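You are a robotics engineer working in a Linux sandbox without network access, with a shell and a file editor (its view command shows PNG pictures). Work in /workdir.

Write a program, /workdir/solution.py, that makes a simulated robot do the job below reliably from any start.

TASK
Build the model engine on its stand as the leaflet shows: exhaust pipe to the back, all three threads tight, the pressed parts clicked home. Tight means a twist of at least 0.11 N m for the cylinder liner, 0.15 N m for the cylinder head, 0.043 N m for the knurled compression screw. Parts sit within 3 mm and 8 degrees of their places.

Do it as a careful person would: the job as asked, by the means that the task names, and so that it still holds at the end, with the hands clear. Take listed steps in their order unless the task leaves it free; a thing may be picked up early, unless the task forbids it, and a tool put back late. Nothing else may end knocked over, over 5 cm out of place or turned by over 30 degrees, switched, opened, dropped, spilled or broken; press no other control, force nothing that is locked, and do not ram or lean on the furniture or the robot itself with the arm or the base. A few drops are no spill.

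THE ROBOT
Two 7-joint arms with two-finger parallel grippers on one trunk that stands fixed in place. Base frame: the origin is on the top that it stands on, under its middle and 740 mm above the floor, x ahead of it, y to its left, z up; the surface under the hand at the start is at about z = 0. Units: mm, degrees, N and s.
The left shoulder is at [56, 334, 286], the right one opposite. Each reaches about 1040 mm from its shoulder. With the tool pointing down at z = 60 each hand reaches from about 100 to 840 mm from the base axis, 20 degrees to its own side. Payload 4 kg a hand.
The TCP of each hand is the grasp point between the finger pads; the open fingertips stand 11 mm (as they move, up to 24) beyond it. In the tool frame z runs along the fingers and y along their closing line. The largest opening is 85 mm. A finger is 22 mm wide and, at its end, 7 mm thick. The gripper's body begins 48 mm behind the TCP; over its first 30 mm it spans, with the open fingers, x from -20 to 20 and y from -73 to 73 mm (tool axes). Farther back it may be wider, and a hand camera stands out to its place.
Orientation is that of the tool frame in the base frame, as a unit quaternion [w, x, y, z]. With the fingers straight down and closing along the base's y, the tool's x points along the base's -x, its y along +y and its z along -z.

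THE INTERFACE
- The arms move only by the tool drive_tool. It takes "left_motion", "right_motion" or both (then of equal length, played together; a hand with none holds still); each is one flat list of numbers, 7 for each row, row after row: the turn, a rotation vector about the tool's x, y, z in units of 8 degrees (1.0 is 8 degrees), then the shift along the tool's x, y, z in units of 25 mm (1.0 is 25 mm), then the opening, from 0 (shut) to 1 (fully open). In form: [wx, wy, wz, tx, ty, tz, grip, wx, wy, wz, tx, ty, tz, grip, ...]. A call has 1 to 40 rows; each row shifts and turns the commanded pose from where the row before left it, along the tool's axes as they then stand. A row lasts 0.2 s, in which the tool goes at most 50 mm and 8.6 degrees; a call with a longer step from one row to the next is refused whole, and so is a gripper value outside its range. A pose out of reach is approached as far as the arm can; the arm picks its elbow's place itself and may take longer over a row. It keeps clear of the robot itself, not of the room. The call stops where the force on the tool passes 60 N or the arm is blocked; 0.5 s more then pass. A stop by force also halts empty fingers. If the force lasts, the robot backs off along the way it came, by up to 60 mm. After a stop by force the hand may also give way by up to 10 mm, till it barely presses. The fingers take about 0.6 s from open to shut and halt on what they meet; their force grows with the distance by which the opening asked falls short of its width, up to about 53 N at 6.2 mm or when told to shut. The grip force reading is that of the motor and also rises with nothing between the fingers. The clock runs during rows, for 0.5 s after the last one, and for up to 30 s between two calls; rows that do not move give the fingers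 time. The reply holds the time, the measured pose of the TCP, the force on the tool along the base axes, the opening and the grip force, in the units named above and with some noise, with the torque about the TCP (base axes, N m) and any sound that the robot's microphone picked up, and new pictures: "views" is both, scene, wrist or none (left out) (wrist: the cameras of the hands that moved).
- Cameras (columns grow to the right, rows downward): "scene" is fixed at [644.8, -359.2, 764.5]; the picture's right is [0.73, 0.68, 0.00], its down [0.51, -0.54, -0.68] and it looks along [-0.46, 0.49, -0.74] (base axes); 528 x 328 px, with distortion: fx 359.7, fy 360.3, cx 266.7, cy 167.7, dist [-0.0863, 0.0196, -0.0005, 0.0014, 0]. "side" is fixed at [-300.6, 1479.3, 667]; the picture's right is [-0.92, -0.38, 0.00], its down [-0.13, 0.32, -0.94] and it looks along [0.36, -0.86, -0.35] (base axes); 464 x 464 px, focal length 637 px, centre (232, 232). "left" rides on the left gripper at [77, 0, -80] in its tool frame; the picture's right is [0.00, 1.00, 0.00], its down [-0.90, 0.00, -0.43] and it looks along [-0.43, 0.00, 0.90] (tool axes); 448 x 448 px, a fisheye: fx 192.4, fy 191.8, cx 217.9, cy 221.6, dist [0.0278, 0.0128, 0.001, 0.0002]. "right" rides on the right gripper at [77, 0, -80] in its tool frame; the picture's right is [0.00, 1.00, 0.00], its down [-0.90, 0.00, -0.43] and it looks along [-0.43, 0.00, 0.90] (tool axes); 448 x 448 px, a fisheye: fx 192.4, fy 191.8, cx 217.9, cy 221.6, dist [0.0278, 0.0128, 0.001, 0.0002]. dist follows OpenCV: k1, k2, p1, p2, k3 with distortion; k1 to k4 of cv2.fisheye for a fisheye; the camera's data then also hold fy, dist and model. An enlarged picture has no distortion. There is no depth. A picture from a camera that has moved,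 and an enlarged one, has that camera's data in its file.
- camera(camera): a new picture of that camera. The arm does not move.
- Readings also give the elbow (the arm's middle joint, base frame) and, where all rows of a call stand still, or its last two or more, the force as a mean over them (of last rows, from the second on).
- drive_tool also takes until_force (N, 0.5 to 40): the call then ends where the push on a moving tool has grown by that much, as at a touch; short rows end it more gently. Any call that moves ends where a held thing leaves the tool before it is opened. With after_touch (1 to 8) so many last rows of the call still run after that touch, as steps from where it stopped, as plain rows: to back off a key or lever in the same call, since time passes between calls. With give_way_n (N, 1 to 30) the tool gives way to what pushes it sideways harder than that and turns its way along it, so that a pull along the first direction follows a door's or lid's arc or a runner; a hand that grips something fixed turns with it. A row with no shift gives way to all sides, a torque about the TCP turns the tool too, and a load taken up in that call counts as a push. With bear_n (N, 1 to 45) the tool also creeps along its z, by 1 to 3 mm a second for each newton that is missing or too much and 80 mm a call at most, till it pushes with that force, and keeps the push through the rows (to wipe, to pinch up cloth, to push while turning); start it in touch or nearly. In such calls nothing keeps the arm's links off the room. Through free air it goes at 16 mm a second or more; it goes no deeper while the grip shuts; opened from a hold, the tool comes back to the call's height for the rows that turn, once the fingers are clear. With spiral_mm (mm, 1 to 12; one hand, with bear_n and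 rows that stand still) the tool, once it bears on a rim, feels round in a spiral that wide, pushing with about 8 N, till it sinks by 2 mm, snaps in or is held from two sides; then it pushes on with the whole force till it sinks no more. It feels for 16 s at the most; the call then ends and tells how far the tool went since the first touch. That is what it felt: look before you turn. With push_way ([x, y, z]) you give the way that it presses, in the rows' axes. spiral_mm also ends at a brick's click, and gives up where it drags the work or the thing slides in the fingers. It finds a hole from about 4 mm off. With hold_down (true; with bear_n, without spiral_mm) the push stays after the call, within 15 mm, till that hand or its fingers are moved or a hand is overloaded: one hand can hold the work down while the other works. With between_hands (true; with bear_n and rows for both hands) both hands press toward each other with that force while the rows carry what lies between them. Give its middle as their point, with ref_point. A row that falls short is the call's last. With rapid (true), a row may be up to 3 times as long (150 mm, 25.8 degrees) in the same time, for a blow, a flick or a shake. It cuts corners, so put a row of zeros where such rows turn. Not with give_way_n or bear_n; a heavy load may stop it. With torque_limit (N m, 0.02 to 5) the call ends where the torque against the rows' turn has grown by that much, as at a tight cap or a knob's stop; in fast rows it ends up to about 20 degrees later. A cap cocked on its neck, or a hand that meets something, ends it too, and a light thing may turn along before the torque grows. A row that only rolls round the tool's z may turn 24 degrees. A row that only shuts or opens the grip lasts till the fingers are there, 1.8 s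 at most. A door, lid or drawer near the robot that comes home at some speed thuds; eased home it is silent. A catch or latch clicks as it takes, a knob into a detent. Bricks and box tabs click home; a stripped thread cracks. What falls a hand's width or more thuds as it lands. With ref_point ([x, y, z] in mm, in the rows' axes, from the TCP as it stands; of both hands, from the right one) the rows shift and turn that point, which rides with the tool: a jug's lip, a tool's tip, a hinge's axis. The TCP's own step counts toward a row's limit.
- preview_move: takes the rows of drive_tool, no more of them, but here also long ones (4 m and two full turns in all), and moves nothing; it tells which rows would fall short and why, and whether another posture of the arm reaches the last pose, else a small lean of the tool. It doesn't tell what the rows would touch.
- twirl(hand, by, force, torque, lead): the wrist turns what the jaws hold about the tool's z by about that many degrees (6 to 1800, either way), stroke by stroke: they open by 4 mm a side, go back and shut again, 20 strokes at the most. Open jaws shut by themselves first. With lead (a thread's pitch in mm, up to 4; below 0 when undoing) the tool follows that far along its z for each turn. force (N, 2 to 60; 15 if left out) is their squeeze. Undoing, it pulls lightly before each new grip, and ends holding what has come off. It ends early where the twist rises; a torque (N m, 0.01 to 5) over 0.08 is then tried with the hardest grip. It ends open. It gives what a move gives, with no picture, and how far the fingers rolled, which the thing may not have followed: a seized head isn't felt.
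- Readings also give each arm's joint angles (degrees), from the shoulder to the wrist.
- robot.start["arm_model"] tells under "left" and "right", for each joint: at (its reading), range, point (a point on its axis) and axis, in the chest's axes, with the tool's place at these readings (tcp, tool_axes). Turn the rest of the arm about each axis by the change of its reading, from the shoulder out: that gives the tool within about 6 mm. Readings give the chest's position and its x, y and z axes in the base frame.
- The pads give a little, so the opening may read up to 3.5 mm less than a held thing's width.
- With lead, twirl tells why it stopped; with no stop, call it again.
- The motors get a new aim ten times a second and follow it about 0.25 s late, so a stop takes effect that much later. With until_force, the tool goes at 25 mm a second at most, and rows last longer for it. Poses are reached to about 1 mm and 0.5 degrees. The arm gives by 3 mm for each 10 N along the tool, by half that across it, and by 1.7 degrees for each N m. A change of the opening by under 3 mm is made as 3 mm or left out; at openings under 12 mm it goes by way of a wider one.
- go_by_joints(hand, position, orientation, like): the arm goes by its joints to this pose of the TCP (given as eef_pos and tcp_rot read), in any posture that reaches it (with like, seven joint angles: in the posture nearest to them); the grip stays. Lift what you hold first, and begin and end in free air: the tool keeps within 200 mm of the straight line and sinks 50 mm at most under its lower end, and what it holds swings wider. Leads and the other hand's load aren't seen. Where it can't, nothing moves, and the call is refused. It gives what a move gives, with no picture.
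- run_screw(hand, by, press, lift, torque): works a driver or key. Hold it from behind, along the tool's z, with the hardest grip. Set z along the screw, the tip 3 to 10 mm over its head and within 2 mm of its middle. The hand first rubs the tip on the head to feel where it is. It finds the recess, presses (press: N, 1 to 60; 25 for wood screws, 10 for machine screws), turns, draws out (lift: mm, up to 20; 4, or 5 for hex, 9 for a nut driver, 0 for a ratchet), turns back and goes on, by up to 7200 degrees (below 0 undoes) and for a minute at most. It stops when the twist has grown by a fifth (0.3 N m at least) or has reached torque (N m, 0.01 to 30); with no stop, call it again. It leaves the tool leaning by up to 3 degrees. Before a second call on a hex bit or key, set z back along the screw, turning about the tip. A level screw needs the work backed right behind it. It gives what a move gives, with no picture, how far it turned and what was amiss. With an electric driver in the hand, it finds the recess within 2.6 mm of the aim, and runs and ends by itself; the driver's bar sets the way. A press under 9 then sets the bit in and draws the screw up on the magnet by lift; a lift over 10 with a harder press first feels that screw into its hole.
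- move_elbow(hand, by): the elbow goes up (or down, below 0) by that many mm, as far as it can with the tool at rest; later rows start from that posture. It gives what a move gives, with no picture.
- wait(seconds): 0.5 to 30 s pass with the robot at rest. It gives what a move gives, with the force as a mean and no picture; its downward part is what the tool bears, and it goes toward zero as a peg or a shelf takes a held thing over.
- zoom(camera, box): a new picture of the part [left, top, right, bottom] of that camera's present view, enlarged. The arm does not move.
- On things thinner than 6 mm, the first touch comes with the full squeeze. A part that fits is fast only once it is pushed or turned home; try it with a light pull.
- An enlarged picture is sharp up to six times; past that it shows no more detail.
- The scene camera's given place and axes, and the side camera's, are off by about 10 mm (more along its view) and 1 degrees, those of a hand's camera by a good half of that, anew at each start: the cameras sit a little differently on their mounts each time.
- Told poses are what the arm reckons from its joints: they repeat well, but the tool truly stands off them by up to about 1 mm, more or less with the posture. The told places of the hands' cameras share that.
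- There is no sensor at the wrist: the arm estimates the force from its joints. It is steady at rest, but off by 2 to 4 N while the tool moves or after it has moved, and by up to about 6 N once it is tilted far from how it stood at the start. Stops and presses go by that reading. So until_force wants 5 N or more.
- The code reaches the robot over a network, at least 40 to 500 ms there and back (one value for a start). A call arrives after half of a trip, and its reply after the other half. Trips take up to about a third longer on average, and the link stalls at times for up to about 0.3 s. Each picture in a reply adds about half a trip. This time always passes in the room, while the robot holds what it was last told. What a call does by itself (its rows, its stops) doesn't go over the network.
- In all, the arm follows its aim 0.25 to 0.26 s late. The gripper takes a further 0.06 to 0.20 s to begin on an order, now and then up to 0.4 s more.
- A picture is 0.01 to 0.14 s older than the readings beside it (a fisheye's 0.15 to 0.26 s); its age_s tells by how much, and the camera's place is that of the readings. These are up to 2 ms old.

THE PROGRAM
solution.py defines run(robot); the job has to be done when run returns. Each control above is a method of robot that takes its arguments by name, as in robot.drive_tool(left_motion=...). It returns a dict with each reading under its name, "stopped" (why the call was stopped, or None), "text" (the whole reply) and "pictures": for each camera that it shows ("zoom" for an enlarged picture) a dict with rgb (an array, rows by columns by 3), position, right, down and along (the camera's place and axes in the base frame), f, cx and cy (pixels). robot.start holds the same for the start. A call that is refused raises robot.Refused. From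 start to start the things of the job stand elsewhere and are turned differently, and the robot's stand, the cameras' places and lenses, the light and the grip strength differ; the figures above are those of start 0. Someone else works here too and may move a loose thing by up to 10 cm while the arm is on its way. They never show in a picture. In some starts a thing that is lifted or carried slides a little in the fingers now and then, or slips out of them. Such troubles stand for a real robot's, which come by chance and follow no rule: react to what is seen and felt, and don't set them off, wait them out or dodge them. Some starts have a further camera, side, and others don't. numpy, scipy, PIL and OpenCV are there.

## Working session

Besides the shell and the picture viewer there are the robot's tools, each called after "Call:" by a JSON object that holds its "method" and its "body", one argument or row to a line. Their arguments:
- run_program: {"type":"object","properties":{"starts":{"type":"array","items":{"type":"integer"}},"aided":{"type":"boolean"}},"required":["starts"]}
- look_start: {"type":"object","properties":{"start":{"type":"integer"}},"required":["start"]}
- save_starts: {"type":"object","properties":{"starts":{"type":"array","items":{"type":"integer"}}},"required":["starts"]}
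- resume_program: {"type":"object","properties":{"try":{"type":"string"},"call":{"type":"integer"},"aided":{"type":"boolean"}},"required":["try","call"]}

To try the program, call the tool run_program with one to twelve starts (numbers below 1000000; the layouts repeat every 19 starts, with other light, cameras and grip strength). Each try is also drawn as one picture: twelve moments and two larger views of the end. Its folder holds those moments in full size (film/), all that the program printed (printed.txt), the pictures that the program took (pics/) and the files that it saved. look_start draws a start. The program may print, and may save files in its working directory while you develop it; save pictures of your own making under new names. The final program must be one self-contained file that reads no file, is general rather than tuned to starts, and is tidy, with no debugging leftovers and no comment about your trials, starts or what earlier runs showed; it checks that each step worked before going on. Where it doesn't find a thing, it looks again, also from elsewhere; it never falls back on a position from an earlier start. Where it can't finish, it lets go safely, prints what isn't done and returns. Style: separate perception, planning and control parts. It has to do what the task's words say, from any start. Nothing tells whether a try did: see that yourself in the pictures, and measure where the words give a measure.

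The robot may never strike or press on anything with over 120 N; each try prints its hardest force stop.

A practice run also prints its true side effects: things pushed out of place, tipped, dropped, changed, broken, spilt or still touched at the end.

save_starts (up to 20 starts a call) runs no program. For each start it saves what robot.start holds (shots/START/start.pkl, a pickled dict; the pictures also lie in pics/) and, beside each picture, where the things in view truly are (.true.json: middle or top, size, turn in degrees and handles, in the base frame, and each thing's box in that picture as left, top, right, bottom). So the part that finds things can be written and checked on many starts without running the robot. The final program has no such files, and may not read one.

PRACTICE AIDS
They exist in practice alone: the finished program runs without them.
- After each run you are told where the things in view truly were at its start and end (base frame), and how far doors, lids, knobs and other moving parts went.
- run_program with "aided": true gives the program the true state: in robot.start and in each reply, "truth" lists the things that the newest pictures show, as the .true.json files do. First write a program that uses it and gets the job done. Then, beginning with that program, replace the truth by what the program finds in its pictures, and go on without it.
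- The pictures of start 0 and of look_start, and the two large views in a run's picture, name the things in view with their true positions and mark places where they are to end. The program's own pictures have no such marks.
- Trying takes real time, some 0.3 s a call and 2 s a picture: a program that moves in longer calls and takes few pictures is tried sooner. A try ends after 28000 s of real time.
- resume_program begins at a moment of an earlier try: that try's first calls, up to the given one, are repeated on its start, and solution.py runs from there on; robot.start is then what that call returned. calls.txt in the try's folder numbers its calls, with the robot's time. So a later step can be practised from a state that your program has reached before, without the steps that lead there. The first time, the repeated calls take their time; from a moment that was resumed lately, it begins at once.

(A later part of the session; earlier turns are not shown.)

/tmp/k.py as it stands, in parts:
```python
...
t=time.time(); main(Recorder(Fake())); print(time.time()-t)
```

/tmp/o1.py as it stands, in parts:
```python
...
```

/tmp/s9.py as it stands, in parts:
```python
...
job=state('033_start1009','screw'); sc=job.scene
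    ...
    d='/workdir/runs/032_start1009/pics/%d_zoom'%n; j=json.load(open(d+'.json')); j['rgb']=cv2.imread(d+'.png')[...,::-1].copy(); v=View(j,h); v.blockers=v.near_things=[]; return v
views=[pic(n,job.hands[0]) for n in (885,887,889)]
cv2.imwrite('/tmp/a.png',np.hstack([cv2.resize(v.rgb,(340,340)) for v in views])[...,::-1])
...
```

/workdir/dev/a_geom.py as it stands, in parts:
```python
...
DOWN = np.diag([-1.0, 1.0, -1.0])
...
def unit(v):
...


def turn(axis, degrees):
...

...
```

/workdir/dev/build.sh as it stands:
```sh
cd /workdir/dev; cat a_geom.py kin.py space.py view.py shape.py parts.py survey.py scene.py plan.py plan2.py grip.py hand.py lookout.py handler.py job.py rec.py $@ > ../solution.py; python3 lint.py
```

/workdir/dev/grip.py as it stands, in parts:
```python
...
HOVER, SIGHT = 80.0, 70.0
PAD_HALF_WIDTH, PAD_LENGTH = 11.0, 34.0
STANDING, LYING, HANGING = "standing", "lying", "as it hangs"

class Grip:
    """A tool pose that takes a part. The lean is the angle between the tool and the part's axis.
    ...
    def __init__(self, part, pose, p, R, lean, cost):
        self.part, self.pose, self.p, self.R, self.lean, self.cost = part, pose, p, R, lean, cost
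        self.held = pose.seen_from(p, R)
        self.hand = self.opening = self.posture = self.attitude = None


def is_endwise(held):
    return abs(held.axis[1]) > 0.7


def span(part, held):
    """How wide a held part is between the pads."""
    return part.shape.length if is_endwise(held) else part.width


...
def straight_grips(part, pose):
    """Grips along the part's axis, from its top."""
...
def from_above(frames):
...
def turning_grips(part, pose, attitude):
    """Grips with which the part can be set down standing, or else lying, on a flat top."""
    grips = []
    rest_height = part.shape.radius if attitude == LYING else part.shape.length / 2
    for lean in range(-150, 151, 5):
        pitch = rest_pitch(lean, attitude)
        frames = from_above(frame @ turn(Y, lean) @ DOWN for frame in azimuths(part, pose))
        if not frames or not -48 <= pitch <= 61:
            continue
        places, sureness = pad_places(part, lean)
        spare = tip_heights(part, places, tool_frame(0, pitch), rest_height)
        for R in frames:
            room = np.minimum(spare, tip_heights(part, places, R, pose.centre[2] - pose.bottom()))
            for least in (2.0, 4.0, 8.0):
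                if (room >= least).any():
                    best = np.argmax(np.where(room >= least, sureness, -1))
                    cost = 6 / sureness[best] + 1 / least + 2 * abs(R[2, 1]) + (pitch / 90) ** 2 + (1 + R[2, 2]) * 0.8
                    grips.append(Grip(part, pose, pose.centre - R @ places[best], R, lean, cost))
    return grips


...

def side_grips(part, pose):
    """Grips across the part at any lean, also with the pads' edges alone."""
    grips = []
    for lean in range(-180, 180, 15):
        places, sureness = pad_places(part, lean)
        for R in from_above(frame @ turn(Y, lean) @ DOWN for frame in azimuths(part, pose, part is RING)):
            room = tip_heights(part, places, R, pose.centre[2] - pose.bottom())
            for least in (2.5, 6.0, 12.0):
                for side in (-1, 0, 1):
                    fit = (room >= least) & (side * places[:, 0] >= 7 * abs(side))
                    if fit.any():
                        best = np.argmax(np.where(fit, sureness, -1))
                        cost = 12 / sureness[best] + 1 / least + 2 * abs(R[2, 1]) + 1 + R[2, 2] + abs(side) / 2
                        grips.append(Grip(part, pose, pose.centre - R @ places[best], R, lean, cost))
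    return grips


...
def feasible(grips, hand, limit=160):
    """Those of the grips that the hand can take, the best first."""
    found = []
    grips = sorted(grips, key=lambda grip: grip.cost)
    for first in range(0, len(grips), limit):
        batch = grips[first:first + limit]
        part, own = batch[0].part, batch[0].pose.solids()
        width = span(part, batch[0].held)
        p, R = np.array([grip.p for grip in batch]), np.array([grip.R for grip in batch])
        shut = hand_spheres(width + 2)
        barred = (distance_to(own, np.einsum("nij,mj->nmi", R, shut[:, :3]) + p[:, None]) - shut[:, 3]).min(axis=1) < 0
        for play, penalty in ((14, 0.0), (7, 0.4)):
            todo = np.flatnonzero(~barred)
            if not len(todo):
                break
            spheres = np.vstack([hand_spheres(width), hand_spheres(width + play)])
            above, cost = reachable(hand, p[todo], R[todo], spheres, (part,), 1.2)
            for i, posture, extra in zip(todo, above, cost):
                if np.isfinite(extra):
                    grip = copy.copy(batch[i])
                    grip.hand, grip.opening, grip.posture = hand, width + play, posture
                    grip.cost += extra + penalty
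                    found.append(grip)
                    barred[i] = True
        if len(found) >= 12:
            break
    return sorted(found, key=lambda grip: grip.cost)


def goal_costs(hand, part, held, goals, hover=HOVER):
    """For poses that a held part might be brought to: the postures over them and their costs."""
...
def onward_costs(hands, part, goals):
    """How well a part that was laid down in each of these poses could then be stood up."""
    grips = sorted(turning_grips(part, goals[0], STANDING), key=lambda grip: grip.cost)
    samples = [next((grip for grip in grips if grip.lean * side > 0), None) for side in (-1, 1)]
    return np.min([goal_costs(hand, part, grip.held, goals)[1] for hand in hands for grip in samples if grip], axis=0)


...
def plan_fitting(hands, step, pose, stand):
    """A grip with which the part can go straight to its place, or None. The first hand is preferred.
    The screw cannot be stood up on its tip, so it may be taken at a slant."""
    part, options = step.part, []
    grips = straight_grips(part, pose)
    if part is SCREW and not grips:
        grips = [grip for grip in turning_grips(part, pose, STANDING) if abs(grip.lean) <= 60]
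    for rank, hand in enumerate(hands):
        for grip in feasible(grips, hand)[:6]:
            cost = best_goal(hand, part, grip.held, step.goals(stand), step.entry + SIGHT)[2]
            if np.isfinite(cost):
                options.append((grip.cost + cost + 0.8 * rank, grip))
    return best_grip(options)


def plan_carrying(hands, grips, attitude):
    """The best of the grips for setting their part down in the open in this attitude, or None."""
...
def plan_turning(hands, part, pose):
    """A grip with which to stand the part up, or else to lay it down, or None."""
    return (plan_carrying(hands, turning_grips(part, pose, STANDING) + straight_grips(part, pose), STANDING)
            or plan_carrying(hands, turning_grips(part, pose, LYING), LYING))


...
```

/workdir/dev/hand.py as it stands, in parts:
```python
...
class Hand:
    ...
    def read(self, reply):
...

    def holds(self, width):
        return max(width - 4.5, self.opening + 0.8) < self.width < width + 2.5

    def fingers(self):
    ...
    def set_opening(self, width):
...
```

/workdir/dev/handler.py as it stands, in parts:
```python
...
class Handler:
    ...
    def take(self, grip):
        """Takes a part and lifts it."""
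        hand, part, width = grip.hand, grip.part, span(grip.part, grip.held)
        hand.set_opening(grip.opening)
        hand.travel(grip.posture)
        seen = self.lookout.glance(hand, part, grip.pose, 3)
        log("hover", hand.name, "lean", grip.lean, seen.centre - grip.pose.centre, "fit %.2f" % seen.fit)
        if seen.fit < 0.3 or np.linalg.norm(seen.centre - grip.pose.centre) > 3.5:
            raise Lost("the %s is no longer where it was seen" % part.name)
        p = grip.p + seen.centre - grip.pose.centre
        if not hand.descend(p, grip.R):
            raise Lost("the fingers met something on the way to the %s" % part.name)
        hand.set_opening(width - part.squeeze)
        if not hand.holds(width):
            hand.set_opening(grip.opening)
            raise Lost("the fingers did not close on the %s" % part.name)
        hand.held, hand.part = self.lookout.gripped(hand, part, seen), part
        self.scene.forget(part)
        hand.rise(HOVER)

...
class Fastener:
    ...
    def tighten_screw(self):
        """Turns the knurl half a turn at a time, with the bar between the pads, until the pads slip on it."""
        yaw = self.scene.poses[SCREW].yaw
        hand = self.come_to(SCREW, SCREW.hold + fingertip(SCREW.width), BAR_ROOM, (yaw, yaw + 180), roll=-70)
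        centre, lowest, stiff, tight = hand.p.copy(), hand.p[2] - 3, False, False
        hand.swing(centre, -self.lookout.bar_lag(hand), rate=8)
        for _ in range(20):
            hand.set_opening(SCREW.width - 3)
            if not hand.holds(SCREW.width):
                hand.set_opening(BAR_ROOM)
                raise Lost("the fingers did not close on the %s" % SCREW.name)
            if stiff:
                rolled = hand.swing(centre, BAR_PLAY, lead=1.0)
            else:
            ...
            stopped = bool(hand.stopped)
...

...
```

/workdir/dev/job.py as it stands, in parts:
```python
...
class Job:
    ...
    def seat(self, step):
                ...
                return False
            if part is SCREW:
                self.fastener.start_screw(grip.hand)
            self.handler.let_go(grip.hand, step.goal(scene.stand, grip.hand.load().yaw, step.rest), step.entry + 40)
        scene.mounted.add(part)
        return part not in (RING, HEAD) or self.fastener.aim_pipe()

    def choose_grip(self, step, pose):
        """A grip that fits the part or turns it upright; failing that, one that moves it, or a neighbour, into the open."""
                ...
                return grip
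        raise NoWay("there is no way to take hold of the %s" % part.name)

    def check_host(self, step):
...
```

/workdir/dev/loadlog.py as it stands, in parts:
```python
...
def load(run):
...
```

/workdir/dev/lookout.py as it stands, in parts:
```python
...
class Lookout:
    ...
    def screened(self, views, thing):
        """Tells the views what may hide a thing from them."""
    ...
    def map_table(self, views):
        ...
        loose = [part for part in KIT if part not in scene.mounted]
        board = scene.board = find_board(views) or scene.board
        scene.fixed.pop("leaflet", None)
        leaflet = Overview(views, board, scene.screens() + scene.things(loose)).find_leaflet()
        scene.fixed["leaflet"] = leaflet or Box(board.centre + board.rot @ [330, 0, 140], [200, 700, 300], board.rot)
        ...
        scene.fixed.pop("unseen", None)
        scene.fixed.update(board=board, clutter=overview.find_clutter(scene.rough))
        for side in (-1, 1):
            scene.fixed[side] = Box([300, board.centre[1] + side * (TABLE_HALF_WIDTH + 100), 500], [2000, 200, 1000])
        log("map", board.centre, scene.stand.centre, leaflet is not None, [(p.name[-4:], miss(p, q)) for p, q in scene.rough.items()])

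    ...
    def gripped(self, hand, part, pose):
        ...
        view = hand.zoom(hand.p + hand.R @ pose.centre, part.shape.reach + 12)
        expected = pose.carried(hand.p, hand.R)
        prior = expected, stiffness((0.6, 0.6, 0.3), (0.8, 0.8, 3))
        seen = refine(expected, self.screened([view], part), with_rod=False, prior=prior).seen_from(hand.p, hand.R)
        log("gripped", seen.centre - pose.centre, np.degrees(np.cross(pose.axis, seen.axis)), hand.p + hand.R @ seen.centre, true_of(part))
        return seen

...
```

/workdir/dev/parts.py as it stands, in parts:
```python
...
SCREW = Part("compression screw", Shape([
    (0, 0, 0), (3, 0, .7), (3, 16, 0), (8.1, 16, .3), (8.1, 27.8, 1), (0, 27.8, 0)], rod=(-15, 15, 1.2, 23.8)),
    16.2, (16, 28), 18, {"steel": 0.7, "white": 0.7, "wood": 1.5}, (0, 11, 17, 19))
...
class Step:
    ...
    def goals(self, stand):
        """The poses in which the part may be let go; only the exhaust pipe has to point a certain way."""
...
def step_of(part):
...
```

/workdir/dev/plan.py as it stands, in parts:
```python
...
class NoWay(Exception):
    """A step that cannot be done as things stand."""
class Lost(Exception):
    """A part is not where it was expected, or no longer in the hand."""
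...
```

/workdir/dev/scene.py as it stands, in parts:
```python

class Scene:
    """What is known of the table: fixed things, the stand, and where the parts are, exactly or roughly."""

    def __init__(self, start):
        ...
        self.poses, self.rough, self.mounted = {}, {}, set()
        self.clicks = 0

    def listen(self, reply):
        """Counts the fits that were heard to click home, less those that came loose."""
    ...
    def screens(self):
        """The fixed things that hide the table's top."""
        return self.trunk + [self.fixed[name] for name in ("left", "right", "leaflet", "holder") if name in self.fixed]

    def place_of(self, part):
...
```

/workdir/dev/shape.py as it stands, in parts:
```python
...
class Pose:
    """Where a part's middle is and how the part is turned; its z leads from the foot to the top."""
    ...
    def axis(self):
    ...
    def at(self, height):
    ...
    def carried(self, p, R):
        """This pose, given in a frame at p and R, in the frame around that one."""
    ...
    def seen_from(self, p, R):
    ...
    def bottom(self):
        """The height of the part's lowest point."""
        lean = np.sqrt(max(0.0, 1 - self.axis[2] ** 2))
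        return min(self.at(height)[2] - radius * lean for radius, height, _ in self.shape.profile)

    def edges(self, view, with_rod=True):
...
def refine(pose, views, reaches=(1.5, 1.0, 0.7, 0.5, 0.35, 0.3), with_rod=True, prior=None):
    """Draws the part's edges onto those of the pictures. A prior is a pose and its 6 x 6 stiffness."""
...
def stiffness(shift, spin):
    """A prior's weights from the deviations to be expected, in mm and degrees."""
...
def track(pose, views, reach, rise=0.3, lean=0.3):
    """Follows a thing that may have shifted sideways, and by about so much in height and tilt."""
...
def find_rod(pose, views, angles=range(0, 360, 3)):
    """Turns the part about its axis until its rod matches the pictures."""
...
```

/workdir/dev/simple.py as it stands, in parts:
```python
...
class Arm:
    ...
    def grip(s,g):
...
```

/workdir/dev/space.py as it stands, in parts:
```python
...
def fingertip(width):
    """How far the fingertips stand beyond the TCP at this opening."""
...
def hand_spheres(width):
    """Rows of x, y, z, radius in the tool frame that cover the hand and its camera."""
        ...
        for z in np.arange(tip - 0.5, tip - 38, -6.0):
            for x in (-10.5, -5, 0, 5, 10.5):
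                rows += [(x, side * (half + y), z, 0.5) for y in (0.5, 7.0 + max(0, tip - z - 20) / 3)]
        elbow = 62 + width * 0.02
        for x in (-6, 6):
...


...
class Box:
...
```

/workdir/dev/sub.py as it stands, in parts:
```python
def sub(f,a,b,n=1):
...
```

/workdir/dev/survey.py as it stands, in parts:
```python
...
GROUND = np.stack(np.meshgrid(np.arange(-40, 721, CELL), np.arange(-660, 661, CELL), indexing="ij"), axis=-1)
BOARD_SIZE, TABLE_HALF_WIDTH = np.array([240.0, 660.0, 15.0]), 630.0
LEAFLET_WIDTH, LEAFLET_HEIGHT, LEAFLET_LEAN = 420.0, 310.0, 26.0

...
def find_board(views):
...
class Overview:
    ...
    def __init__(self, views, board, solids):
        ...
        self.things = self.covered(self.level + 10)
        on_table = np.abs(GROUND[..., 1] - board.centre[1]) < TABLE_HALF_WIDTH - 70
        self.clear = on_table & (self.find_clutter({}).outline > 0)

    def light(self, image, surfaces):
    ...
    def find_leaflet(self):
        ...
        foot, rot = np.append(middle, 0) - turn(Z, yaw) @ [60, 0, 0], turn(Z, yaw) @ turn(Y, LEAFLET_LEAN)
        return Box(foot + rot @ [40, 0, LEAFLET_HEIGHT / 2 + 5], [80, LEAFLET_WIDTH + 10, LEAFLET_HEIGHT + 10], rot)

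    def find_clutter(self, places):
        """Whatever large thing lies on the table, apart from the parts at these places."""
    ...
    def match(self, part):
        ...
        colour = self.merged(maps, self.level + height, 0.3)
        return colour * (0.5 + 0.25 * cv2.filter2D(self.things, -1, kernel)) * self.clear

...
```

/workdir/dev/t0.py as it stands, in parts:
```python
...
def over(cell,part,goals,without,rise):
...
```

View /tmp/a.png

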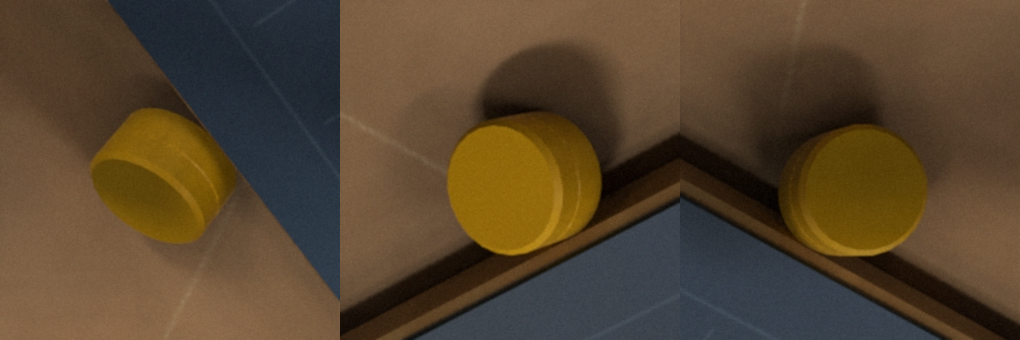

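```bash
cd /workdir/dev; sed -i 's/(885,887,889)/(868,870,872)/g' /tmp/s9.py; sed -i 's/^job.lookout.locate=.*/sc.forget(CAP); sc.poses[TANK]=Pose(TANK.shape,[268,-157,44.5],np.eye(3)); sc.rough.pop(TANK)/' /tmp/s9.py; python3 /tmp/s9.py
```

```text
[ 347.89 -242.48   31.39] 63.704203462790105 -108.05129941286572 0.29570296205669644 [-0.25 -0.38 -0.89] 22.544738716679017
[ 349.73 -231.87   23.75] 89.87564393837944 63.754057081353324 0.5312338879978349 [-0.84  0.42  0.34] 15.657138214463593
[522.08 -52.79 126.27]
venturi [372.    -6.    27.95]
air filter [350. 146.  27.]
fuel tank [ 272. -156.   44.]
tank cap [ 256.   -334.      7.15]
0 []
[]
[]Traceback (most recent call last):
  File "/tmp/s9.py", line 21, in <module>
    g=job.choose_grip(step_of(SCREW),pose); print(g.lean,g.attitude)
  File "/workdir/solution.py", line 2422, in choose_grip
    grip = plan_moving(hands, other, scene.poses[other])
  File "/workdir/solution.py", line 1654, in plan_moving
    return plan_carrying(hands, side_grips(part, pose), HANGING) or plan_carrying(hands, end_grips(part, pose), HANGING)
                                                                    ~~~~~~~~~~~~~^^^^^^^^^^^^^^^^^^^^^^^^^^^^^^^^^^^^^^^
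  File "/workdir/solution.py", line 1640, in plan_carrying
    rest, grip.attitude = plan_rest(hand, grip.part, grip.held, (grip.p, grip.R), attitude), attitude
                          ~~~~~~~~~^^^^^^^^^^^^^^^^^^^^^^^^^^^^^^^^^^^^^^^^^^^^^^^^^^^^^^^^
  File "/workdir/solution.py", line 1593, in plan_rest
    onward = onward_costs((hand, hand.planner.other), part, goals) if abs(resting.tilt - 90) < 20 else 0.0
             ~~~~~~~~~~~~^^^^^^^^^^^^^^^^^^^^^^^^^^^^^^^^^^^^^^^^^
  File "/workdir/solution.py", line 1582, in onward_costs
    return np.min([goal_costs(hand, part, grip.held, goals)[1] for hand in hands for grip in samples if grip], axis=0)
           ~~~~~~^^^^^^^^^^^^^^^^^^^^^^^^^^^^^^^^^^^^^^^^^^^^^^^^^^^^^^^^^^^^^^^^^^^^^^^^^^^^^^^^^^^^^^^^^^^^^^^^^^^^^
    return _wrapreduction(a, np.minimum, 'min', axis, None, out,
                          keepdims=keepdims, initial=initial, where=where)
    return ufunc.reduce(obj, axis, dtype, out, **passkwargs)
           ~~~~~~~~~~~~^^^^^^^^^^^^^^^^^^^^^^^^^^^^^^^^^^^^^
ValueError: zero-size array to reduction operation minimum which has no identity
```

View /tmp/a.png

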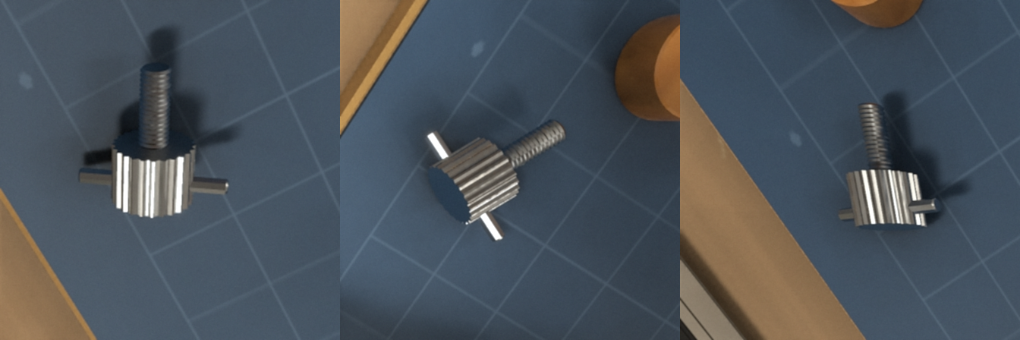

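```bash
cd /workdir/dev; cat t2.py t1.py; grep -l 'screw slipped' ../runs/*/printed.txt; python3 - <<'E'
from loadlog import *
L=load('033_start1009'); print([t for t in L['start']['truth'] if 'screw' in t['name']])
E
```

```text
def main(robot):
    cell=Cell(robot); sc=cell.scene
    for h in cell.hands: h.line(h.p+(390-h.p[2])*Z)
    sc.fixed['unknown']=Box([450,0,150],[600,1400,300]); 
    for h in cell.hands: h.park()
    for h,ys in zip(cell.hands,((380,190,0),(-380,-190))):
        cell.use(h); robot.tag='over'
        for y in ys:
            for x in (170,440):
                t=np.array([x,y,10.]); q=choose_view(h,t,185,460,Z)
                if q is None: print('none',x,y); continue
                h.travel(q); h.zoom(t,185)
    del sc.fixed['unknown']; truth_scene(cell,TRUE); robot.tag='stand'
    for h in cell.hands: cell.calibrate(cell.use(h))
    pickle.dump({h.name:h.mount for h in cell.hands},open('mounts.pkl','wb'))
def stood(part,foot,yaws=range(0,360,15)):
    return [Pose(part.shape,foot+part.shape.length/2*Z,turn(Z,y)) for y in yaws]
def over(cell,part,goals,without,rise):
    hand,held=cell.fetch(part,goals,without)
    goal,posture,cost=best_goal(hand,part,held,goals(hand),without)
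    hand.travel(posture); held=cell.check_held(hand,part,held)
    p,R=tool_for(held,goal)
    hand.line(p+(rise+3)*Z,R,step=12); hand.settle(p+rise*Z,R)
    return hand,held,goal,p,R
def main(robot):
    cell=Cell(robot); truth_scene(cell,TRUE)
    for h in cell.hands: h.park()
    for h in cell.hands: cell.calibrate(cell.use(h))
    checkpoint(cell,'cal')
    part=LINER; goals=lambda h: stood(part,h.stand.at(Stand.BORE-6*Z))
    hand,held,goal,p,R=over(cell,part,goals,(part,),29)
    checkpoint((cell,hand,held,goal,p,R),'over')
    robot.verbose=True
    hand.line(p-1*Z,R,step=2,until_force=6); log(hand.p-p,hand.force)
    hand.drive([hand.row()]*3,bear_n=8); log(hand.p-p,hand.force)
    checkpoint((cell,hand,held,goal,p,R),'on')
    for i in range(3):
        hand.read(robot.twirl(hand=hand.name,by=360,force=20,torque=0.14,lead=1.0)); log(hand.p-p,hand.force,hand.q[6],hand.width)
        hand.zoom(goal.centre,50); log(true_of(part))
../runs/028_start121/printed.txt
../runs/030_start141/printed.txt
../runs/032_start1009/printed.txt
[{'name': 'knurled compression screw', 'centre': [325.0, -270.0, 29.0], 'size': [30.0, 16.0, 28.0], 'yaw': -90.0, 'tilt': 0, 'foot_top_z': [15.0, 43.0]}]
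```

```bash
cd /workdir/runs; for r in 028_start121 030_start141; do echo == $r; sed -n '/CP screw/,/CP venturi/p' $r/trace.txt | grep -vE 'stroke|\] bar|torque grew' | cut -c1-200 | head -24; done; grep -c slipped 03[0-3]*/printed.txt | awk -F: '{s+=$2; n+=($2>0)} END {print s,n,NR}'; cat 03[0-3]*/printed.txt | grep slipped | sort | uniq -c
```

```text
== 028_start121
CP screw 428
[435] measured compression screw right 3 [ 375.01 -370.3    30.34] tilt 1.8 fit 0.64 true [375.0, -370.0, 29.0] t0 y-90.0
[438] hover right lean 0.0 [0.21 0.49 0.  ] fit 0.65
[445] gripped [-1.21  0.12 -0.02] [ 0.01 -0.02  0.  ] [ 375.05 -371.33   30.21] true [375.0, -370.0, 30.0] t1 y-90.0
   > 446 drive_tool stopped in row 5 (right hand): the held thing left the tool; the commanded pose is now the measured one
[446] LOST the compression screw slipped out of the fingers
[453] measured compression screw right 3 [ 374.96 -370.21   28.91] tilt 0.0 fit 0.58 true [375.0, -370.0, 29.0] t0 y-89.0
[456] hover right lean 0.0 [-0.64 -0.5   0.01] fit 0.65
[461] gripped [0.16 0.13 0.01] [0.05 0.   0.  ] [ 374.4  -370.59   29.56] true [375.0, -370.0, 29.0] t1 y-89.0
[464] in hand [ 0.1  -0.09  0.07] [-0.43 -0.2  -0.  ] fit 0.60 [273.97 -86.52 232.02] true [274.0, -86.0, 232.0] t1 y-75.0
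[465] follow cylinder head [0.73 0.14 0.06] fit 0.73
[471] touch [ 0.49 -0.04  6.02]
[472] bear [ 0.09 -0.24  3.02] rest 3.0
[478] follow cylinder head [ 0.04 -0.2   0.03] fit 0.78
[544] review right 3 [274.99 -95.37  15.  ] -0.05 0.61
[544] inspect compression screw [ 0.51 -0.2   0.63] tilt 0.4 yaw 103.8 fit 0.63 true [275.0, -85.0, 150.0] t0 y-76.0
[544] inspect exhaust ring [ 0.99 -0.26  0.03] tilt 0.5 yaw -2.1 fit 0.65 true [288.0, -85.0, 93.0] t0 y-91.0
CP venturi 544
== 030_start141
CP screw 353
[359] measured compression screw right 3 [ 375.46 -269.93   30.71] tilt 1.6 fit 0.58 true [375.0, -270.0, 29.0] t0 y-90.0
[362] hover right lean 0.0 [-0.22 -0.29  0.  ] fit 0.51
[369] gripped [ 0.15 -0.65  0.02] [-0.04  0.03  0.  ] [ 375.97 -270.6    30.88] true [376.0, -271.0, 29.0] t1 y-90.0
[372] in hand [ 0.1  -0.04  0.14] [-0.1 -0.1  0. ] fit 0.49 [274.62  15.69 231.86] true [273.0, 15.0, 228.0] t0 y1.0
[373] follow cylinder head [0.45 0.13 0.07] fit 0.63
[379] touch [1.68 0.16 7.46]
[380] bear [1.78 0.36 7.36] rest 3.0
[381] spiral [1.48 1.06 6.26] 
[385] in hand [ 1.91  0.02 -0.6 ] [-0.17 10.17 -0.02] fit 0.62 [276.84  15.95 232.41] true [275.0, 15.0, 229.0] t10 y14.0
[387] in hand [-0.05  0.09  0.03] [-0.04  0.1   0.01] fit 0.52 [275.14  16.   231.74] true [273.0, 14.0, 229.0] t0 y15.0
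[388] follow cylinder head [-0.44  0.05  0.04] fit 0.59
[394] touch [ 0.29 -0.26 12.95]
[395] bear [ 0.59  0.14 12.85] rest 3.0
   > 396 drive_tool the right tool went since the first touch: [2.7, 1.3, -5.3] | stopped in row 4 (right hand): it sank and bears again, or is held from two sides; the commanded pose is now the measu
[396] spiral [3.59 1.64 7.55] stopped in row 4 (right hand): it sank and bears again, or is held from two sides; the commanded pose is now the measured one
[400] in hand [-0.3  -0.08 -0.15] [-0.2   0.24  0.04] fit 0.45 [274.57  16.   232.13] true [271.0, 14.0, 228.0] t1 y15.0
[401] follow cylinder head [-0.15 -0.06  0.05] fit 0.58
[407] touch [-0.06 -0.03 12.54]
[408] bear [ 0.24  0.07 12.04] rest 3.0
   > 409 drive_tool the right tool went since the first touch: [3.8, 1.1, -5.3] | stopped in row 4 (right hand): it sank and bears again, or is held from two sides; the commanded pose is now the measu
[409] spiral [4.14 1.17 6.94] stopped in row 4 (right hand): it sank and bears again, or is held from two sides; the commanded pose is now the measured one
   > 411 drive_tool stopped in row 4 (right hand): the held thing left the tool; the commanded pose is now the measured one
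[411] LOST Lost('the compression screw slipped out of the fingers') 
42 19 42
      2 Looking again: the air filter slipped out of the fingers.
      3 Looking again: the compression screw slipped out of the fingers.
      3 Looking again: the contra piston slipped out of the fingers.
      6 Looking again: the cylinder head slipped out of the fingers.
      9 Looking again: the cylinder liner slipped out of the fingers.
      8 Looking again: the exhaust ring slipped out of the fingers.
      4 Looking again: the finned jacket slipped out of the fingers.
      2 Looking again: the fuel tank slipped out of the fingers.
      2 Looking again: the tank cap slipped out of the fingers.
      3 Looking again: the venturi slipped out of the fingers.
```

```bash
cd /workdir/dev; python3 - <<'E'
from sub import sub
# finger model
sub('space.py','''            for x in (-10.5, -5, 0, 5, 10.5):
                rows += [(x, side * (half + y), z, 0.5) for y in (0.5, 7.0 + max(0, tip - z - 20) / 3)]
''','''            back = 7.0 if z > tip - 5 else 12.5 + max(0, tip - z - 24) / 3
            rows += [(x, side * (half + y), z, 0.5) for x in (-10.5, -5, 0, 5, 10.5) for y in (0.5, back)]
''')
# room
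sub('survey.py','''BOARD_SIZE, TABLE_HALF_WIDTH = np.array([240.0, 660.0, 15.0]), 630.0
''','''BOARD_SIZE, TABLE_SIZE = np.array([240.0, 660.0, 15.0]), np.array([800.0, 1240.0])
''')
sub('survey.py','''        on_table = np.abs(GROUND[..., 1] - board.centre[1]) < TABLE_HALF_WIDTH - 70
        self.clear = on_table & (self.find_clutter({}).outline > 0)
''','''        on_table = (np.abs(GROUND - board.centre[:2]) < TABLE_SIZE / 2 - 60).all(axis=2)
        self.likely = (on_table & (self.find_clutter({}).outline > 0)) * np.clip(1.3 - edge / 400, 0, 1)
''')
sub('survey.py',"cv2.filter2D(self.things, -1, kernel)) * self.clear","cv2.filter2D(self.things, -1, kernel)) * self.likely")
sub('survey.py','''        return Box(foot + rot @ [40, 0, LEAFLET_HEIGHT / 2 + 5], [80, LEAFLET_WIDTH + 10, LEAFLET_HEIGHT + 10], rot)
''','''        return Box(foot + rot @ [80, 0, LEAFLET_HEIGHT / 2 + 5], [160, LEAFLET_WIDTH + 10, LEAFLET_HEIGHT + 10], rot)
''')
sub('lookout.py','''        board = scene.board = find_board(views) or scene.board
''','''        board = find_board(views) or scene.board
        scene.furnish(board)
''')
sub('lookout.py','''        scene.fixed.update(board=board, clutter=overview.find_clutter(scene.rough))
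        for side in (-1, 1):
            scene.fixed[side] = Box([300, board.centre[1] + side * (TABLE_HALF_WIDTH + 100), 500], [2000, 200, 1000])
''','''        scene.fixed["clutter"] = overview.find_clutter(scene.rough)
''')
sub('scene.py','''        self.clicks = 0

''','''        self.clicks, self.blocked = 0, []

    def furnish(self, board):
        """Notes the board, the shelves around the table that it lies in the middle of, and the lamp that reaches over."""
        self.board = self.fixed["board"] = board
        middle = board.centre * [1, 1, 0]
        for name, way in (("ahead", X), ("left side", Y), ("right side", -Y)):
            self.fixed[name] = Box(middle + way * (np.append(TABLE_SIZE, 0) / 2 + 1000), [2000, 2000, 2000])
        self.fixed["lamp"] = Box(middle + LAMP_AT, LAMP_SIZE)

''')
sub('scene.py','''

class Scene:''','''

LAMP_AT, LAMP_SIZE = np.array([-25.0, 565.0, 220.0]), np.array([180.0, 200.0, 210.0])


class Scene:''')
sub('scene.py','''        return self.trunk + [self.fixed[name] for name in ("left", "right", "leaflet", "holder") if name in self.fixed]
''','''        names = "left", "right", "leaflet", "lamp", "holder"
        return self.trunk + [self.fixed[name] for name in names if name in self.fixed]
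''')
# bottom with the rod
sub('shape.py','''        return min(self.at(height)[2] - radius * lean for radius, height, _ in self.shape.profile)
''','''        lows = [self.at(height)[2] - radius * lean for radius, height, _ in self.shape.profile]
        if self.shape.rod:
            start, end, radius, height = self.shape.rod
            lows += [self.at(height)[2] + x * self.rot[2, 0] - radius for x in (start, end)]
        return min(lows)
''')
sub('grip.py','''def span(part, held):
    """How wide a held part is between the pads."""
    return part.shape.length if is_endwise(held) else part.width
''','''def is_crosswise(held):
    """Whether it is the screw, with its bar's ends toward the pads."""
    return held.shape is SCREW.shape and abs(held.rot[1, 0]) > 0.7


def span(part, held):
    """How wide a held part is between the pads."""
    return part.shape.length if is_endwise(held) else BAR_LENGTH if is_crosswise(held) else part.width
''')
sub('grip.py','''PAD_HALF_WIDTH, PAD_LENGTH = 11.0, 34.0
''','''PAD_HALF_WIDTH, PAD_LENGTH, BAR_LENGTH = 11.0, 34.0, 30.0
''')
sub('grip.py','''    rest_height = part.shape.radius if attitude == LYING else part.shape.length / 2
''','''    rest_height = part.shape.length / 2 if attitude == STANDING else BAR_LENGTH / 2 if part is SCREW else part.shape.radius
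''')
sub('grip.py','''def side_grips(part, pose):''','''def bar_grips(pose, leans):
    """Grips for the screw where it lies on its side, so that its bar is about level and in the pads' way.
    They close on the bar's ends, or on the higher end and the knurl."""
    if abs(pose.axis[2]) > 0.6:
        return []
    grips, bar, across = [], pose.at(pose.shape.rod[3]), unit(np.cross(Z, pose.axis))
    level = Pose(pose.shape, pose.centre, np.column_stack([across, np.cross(pose.axis, across), pose.axis]))
    for lean in np.outer(leans, (-1, 1)).ravel():
        for R in from_above(level.rot @ turn(Z, side) @ turn(Y, lean) @ DOWN for side in (-90, 90)):
            corner = R @ [-PAD_HALF_WIDTH * np.clip(3 * R[2, 0], -1, 1), 0, fingertip(BAR_LENGTH)]
            grips += [Grip(SCREW, level, np.append(bar[:2], pose.bottom() + room) - corner, R, lean, 2 + room)
                      for room in (1.0, 2.0, 3.0)]
    return grips


def righting_grips(part, pose):
    """Grips with which a part can be brought upright."""
    grips = turning_grips(part, pose, STANDING)
    return [grip for grip in grips if abs(grip.lean) <= 60] + bar_grips(pose, (35, 40, 45)) if part is SCREW else grips


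def side_grips(part, pose):''')
sub('grip.py','''    grips = sorted(turning_grips(part, goals[0], STANDING), key=lambda grip: grip.cost)
    samples = [next((grip for grip in grips if grip.lean * side > 0), None) for side in (-1, 1)]
    return np.min([goal_costs(hand, part, grip.held, goals)[1] for hand in hands for grip in samples if grip], axis=0)
''','''    grips = sorted(righting_grips(part, goals[0]), key=lambda grip: grip.cost)
    samples = [next((grip for grip in grips if grip.lean * side > 0), None) for side in (-1, 1)]
    costs = [goal_costs(hand, part, goals[0].seen_from(grip.p, grip.R), goals)[1] for hand in hands for grip in samples if grip]
    return np.min(costs + [np.full(len(goals), 20.0)], axis=0)
''')
sub('grip.py','''    grips = straight_grips(part, pose)
    if part is SCREW and not grips:
        grips = [grip for grip in turning_grips(part, pose, STANDING) if abs(grip.lean) <= 60]
''','''    grips = straight_grips(part, pose) or (righting_grips(part, pose) if part is SCREW else [])
''')
sub('grip.py','''    return (plan_carrying(hands, turning_grips(part, pose, STANDING) + straight_grips(part, pose), STANDING)
''','''    if part is SCREW:
        return plan_carrying(hands, turning_grips(part, pose, LYING) + bar_grips(pose, (60, 90, 120)), LYING)
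    return (plan_carrying(hands, righting_grips(part, pose) + straight_grips(part, pose), STANDING)
''')
# blocked grips
sub('grip.py','''        self.hand = self.opening = self.posture = self.attitude = None
''','''        self.hand = self.opening = self.posture = self.attitude = None

    def repeats(self, other, opening):
        """Whether, opened so far, the fingers would come down about where those of another grip did."""
        same_place = np.linalg.norm(self.pose.centre - other.pose.centre) < 4
        return same_place and abs(self.R[:, 1] @ other.R[:, 1]) > 0.9 and opening >= other.opening
''')
sub('grip.py','''            todo = np.flatnonzero(~barred)
''','''            blocked = [any(grip.repeats(other, width + play) for other in hand.scene.blocked) for grip in batch]
            todo = np.flatnonzero(~(barred | blocked))
''')
sub('grip.py','''            if not len(todo):
                break
            spheres = np.vstack([hand_spheres(width)''','''            if not len(todo):
                continue
            spheres = np.vstack([hand_spheres(width)''')
sub('handler.py','''            raise Lost("the fingers met something on the way to the %s" % part.name)
        hand.set_opening(width - part.squeeze)
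        if not hand.holds(width):
''','''            self.scene.blocked.append(grip)
            raise Lost("the fingers met something on the way to the %s" % part.name)
        least = part.width if is_crosswise(grip.held) else width
        hand.set_opening(least - part.squeeze)
        if not hand.holds(least, width):
''')
sub('hand.py','''    def holds(self, width):
        return max(width - 4.5, self.opening + 0.8) < self.width < width + 2.5
''','''    def holds(self, least, most):
        """Whether the fingers have halted on something whose width is in this range."""
        return max(least - 4.5, self.opening + 0.8) < self.width < most + 2.5
''')
sub('handler.py','hand.holds(SCREW.width)','hand.holds(SCREW.width, SCREW.width)') if 'hand.holds(SCREW.width)' in open('handler.py').read() else sub('job.py','hand.holds(SCREW.width)','hand.holds(SCREW.width, SCREW.width)')
sub('job.py','''        raise NoWay("there is no way to take hold of the %s" % part.name)
''','''        scene.blocked.clear()
        raise NoWay("there is no way to take hold of the %s" % part.name)
''')
sub('lookout.py','''        expected = pose.carried(hand.p, hand.R)
        prior = expected, stiffness((0.6, 0.6, 0.3), (0.8, 0.8, 3))
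        seen = refine(expected, self.screened([view], part), with_rod=False, prior=prior).seen_from(hand.p, hand.R)
''','''        expected, views = pose.carried(hand.p, hand.R), self.screened([view], part)
        if is_crosswise(pose):
            expected = find_rod(track(expected, views, 5, 0.3, 4), views, range(-90, 90, 3))
        prior = expected, stiffness((0.6, 0.6, 0.3), (0.8, 0.8, 3))
        seen = refine(expected, views, with_rod=False, prior=prior).seen_from(hand.p, hand.R)
''')
E
sh build.sh t3.py; cat >> /tmp/s9.py <<'E'
sc.blocked=[]; sc.furnish(sc.board)
g=job.choose_grip(step_of(SCREW),pose); print(g.lean,g.attitude,g.hand.name,g.p,g.R,g.opening,g.held.centre)
E
sed -i 's/^job=state(.033_start1009.,.screw.); sc=job.scene/&; sc.blocked=[]/' /tmp/s9.py; python3 /tmp/s9.py
```

```text
unknown attrs ['Pickler', 'Unpickler', '__module__', 'drive_tool', 'format_exc', 'go_by_joints', 'print_exc', 'stdout']
unused ['restore', 'run', 'time'] ['persistent_id', 'persistent_load']
[ 347.89 -242.48   31.39] 63.704203462790105 -108.05129941286572 0.29570296205669644 [-0.25 -0.38 -0.89] 21.226412904153218
[ 349.73 -231.87   23.75] 89.87564393837944 63.754057081353324 0.5312338879978349 [-0.84  0.42  0.34] 15.657138214463593
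[522.08 -52.79 126.27]
venturi [372.    -6.    27.95]
air filter [350. 146.  27.]
fuel tank [ 272. -156.   44.]
tank cap [ 256.   -334.      7.15]
0 []
[]
[]
-45 None
-45 None right [ 358.15 -214.8    41.43] [[-0.31 -0.9  -0.31]
 [-0.64  0.44 -0.63]
 [ 0.71  0.   -0.71]] 44.0 [ 1.02 -0.   25.96]
```

```bash
cd /workdir; ls; ls dev; wc -l dev/*.py; cat dev/build.sh dev/final.sh dev/t3.py; ls runs | tail -30
```

```text
dev
dev_bak_028
dev_bak_029
dev_bak_032
final_032.py
pics
runs
shots
solution.py
start0
a_geom.py
base0.py
build.sh
devlib.py
end.txt
final.sh
fits.pkl
grip.py
hand.py
handler.py
hist.py
job.py
kin.py
lint.py
loadlog.py
lookout.py
m_parts.py
m_stand.py
m_stand2.py
mont.py
mounts_cam.pkl
mounts_tool.pkl
off.py
parts.py
plan.py
plan2.py
rec.py
scene.py
shape.py
shapes0.py
shapes1.py
shapes1a.py
simple.py
space.py
sub.py
survey.py
t0.py
t1.py
t2.py
t3.py
t_cal.py
t_collect.py
t_fit.py
t_over.py
t_show.py
t_sur.py
top.txt
view.py
work.py
    68 dev/a_geom.py
    51 dev/base0.py
    28 dev/devlib.py
   334 dev/grip.py
   192 dev/hand.py
   224 dev/handler.py
    11 dev/hist.py
   155 dev/job.py
    84 dev/kin.py
    18 dev/lint.py
    16 dev/loadlog.py
   246 dev/lookout.py
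    56 dev/m_parts.py
    30 dev/m_stand.py
    45 dev/m_stand2.py
    14 dev/mont.py
    34 dev/off.py
   173 dev/parts.py
   145 dev/plan.py
    43 dev/plan2.py
    63 dev/rec.py
    98 dev/scene.py
   255 dev/shape.py
    12 dev/shapes0.py
     0 dev/shapes1.py
     0 dev/shapes1a.py
    53 dev/simple.py
    85 dev/space.py
     4 dev/sub.py
   265 dev/survey.py
    19 dev/t0.py
    24 dev/t1.py
    15 dev/t2.py
     6 dev/t3.py
     9 dev/t_cal.py
    51 dev/t_collect.py
    18 dev/t_fit.py
    12 dev/t_over.py
    14 dev/t_show.py
    21 dev/t_sur.py
   153 dev/view.py
   210 dev/work.py
  3354 total
cd /workdir/dev; cat a_geom.py kin.py space.py view.py shape.py parts.py survey.py scene.py plan.py plan2.py grip.py hand.py lookout.py handler.py job.py rec.py $@ > ../solution.py; python3 lint.py
cd /workdir/dev; cat top.txt a_geom.py kin.py space.py view.py shape.py parts.py survey.py scene.py plan.py plan2.py grip.py hand.py lookout.py handler.py job.py end.txt | grep -vE '^\s*(log|checkpoint)\(' > ../solution.py; python3 lint.py
def main(robot):
    import traceback
    job=Job(robot)
    try: job.build()
    except Exception: traceback.print_exc(file=__import__('sys').stdout)
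    job.finish(); job.report()
031_start159
031_start160
031_start161
031_start162
031_start163
031_start164
031_start165
031_start166
031_start167
031_start168
031_start169
031_start173
032_start1000
032_start1001
032_start1002
032_start1003
032_start1004
032_start1005
032_start1006
032_start1007
032_start1008
032_start1009
032_start1010
032_start1011
033_start1000
033_start1002
033_start1003
033_start1005
033_start1008
033_start1009
```

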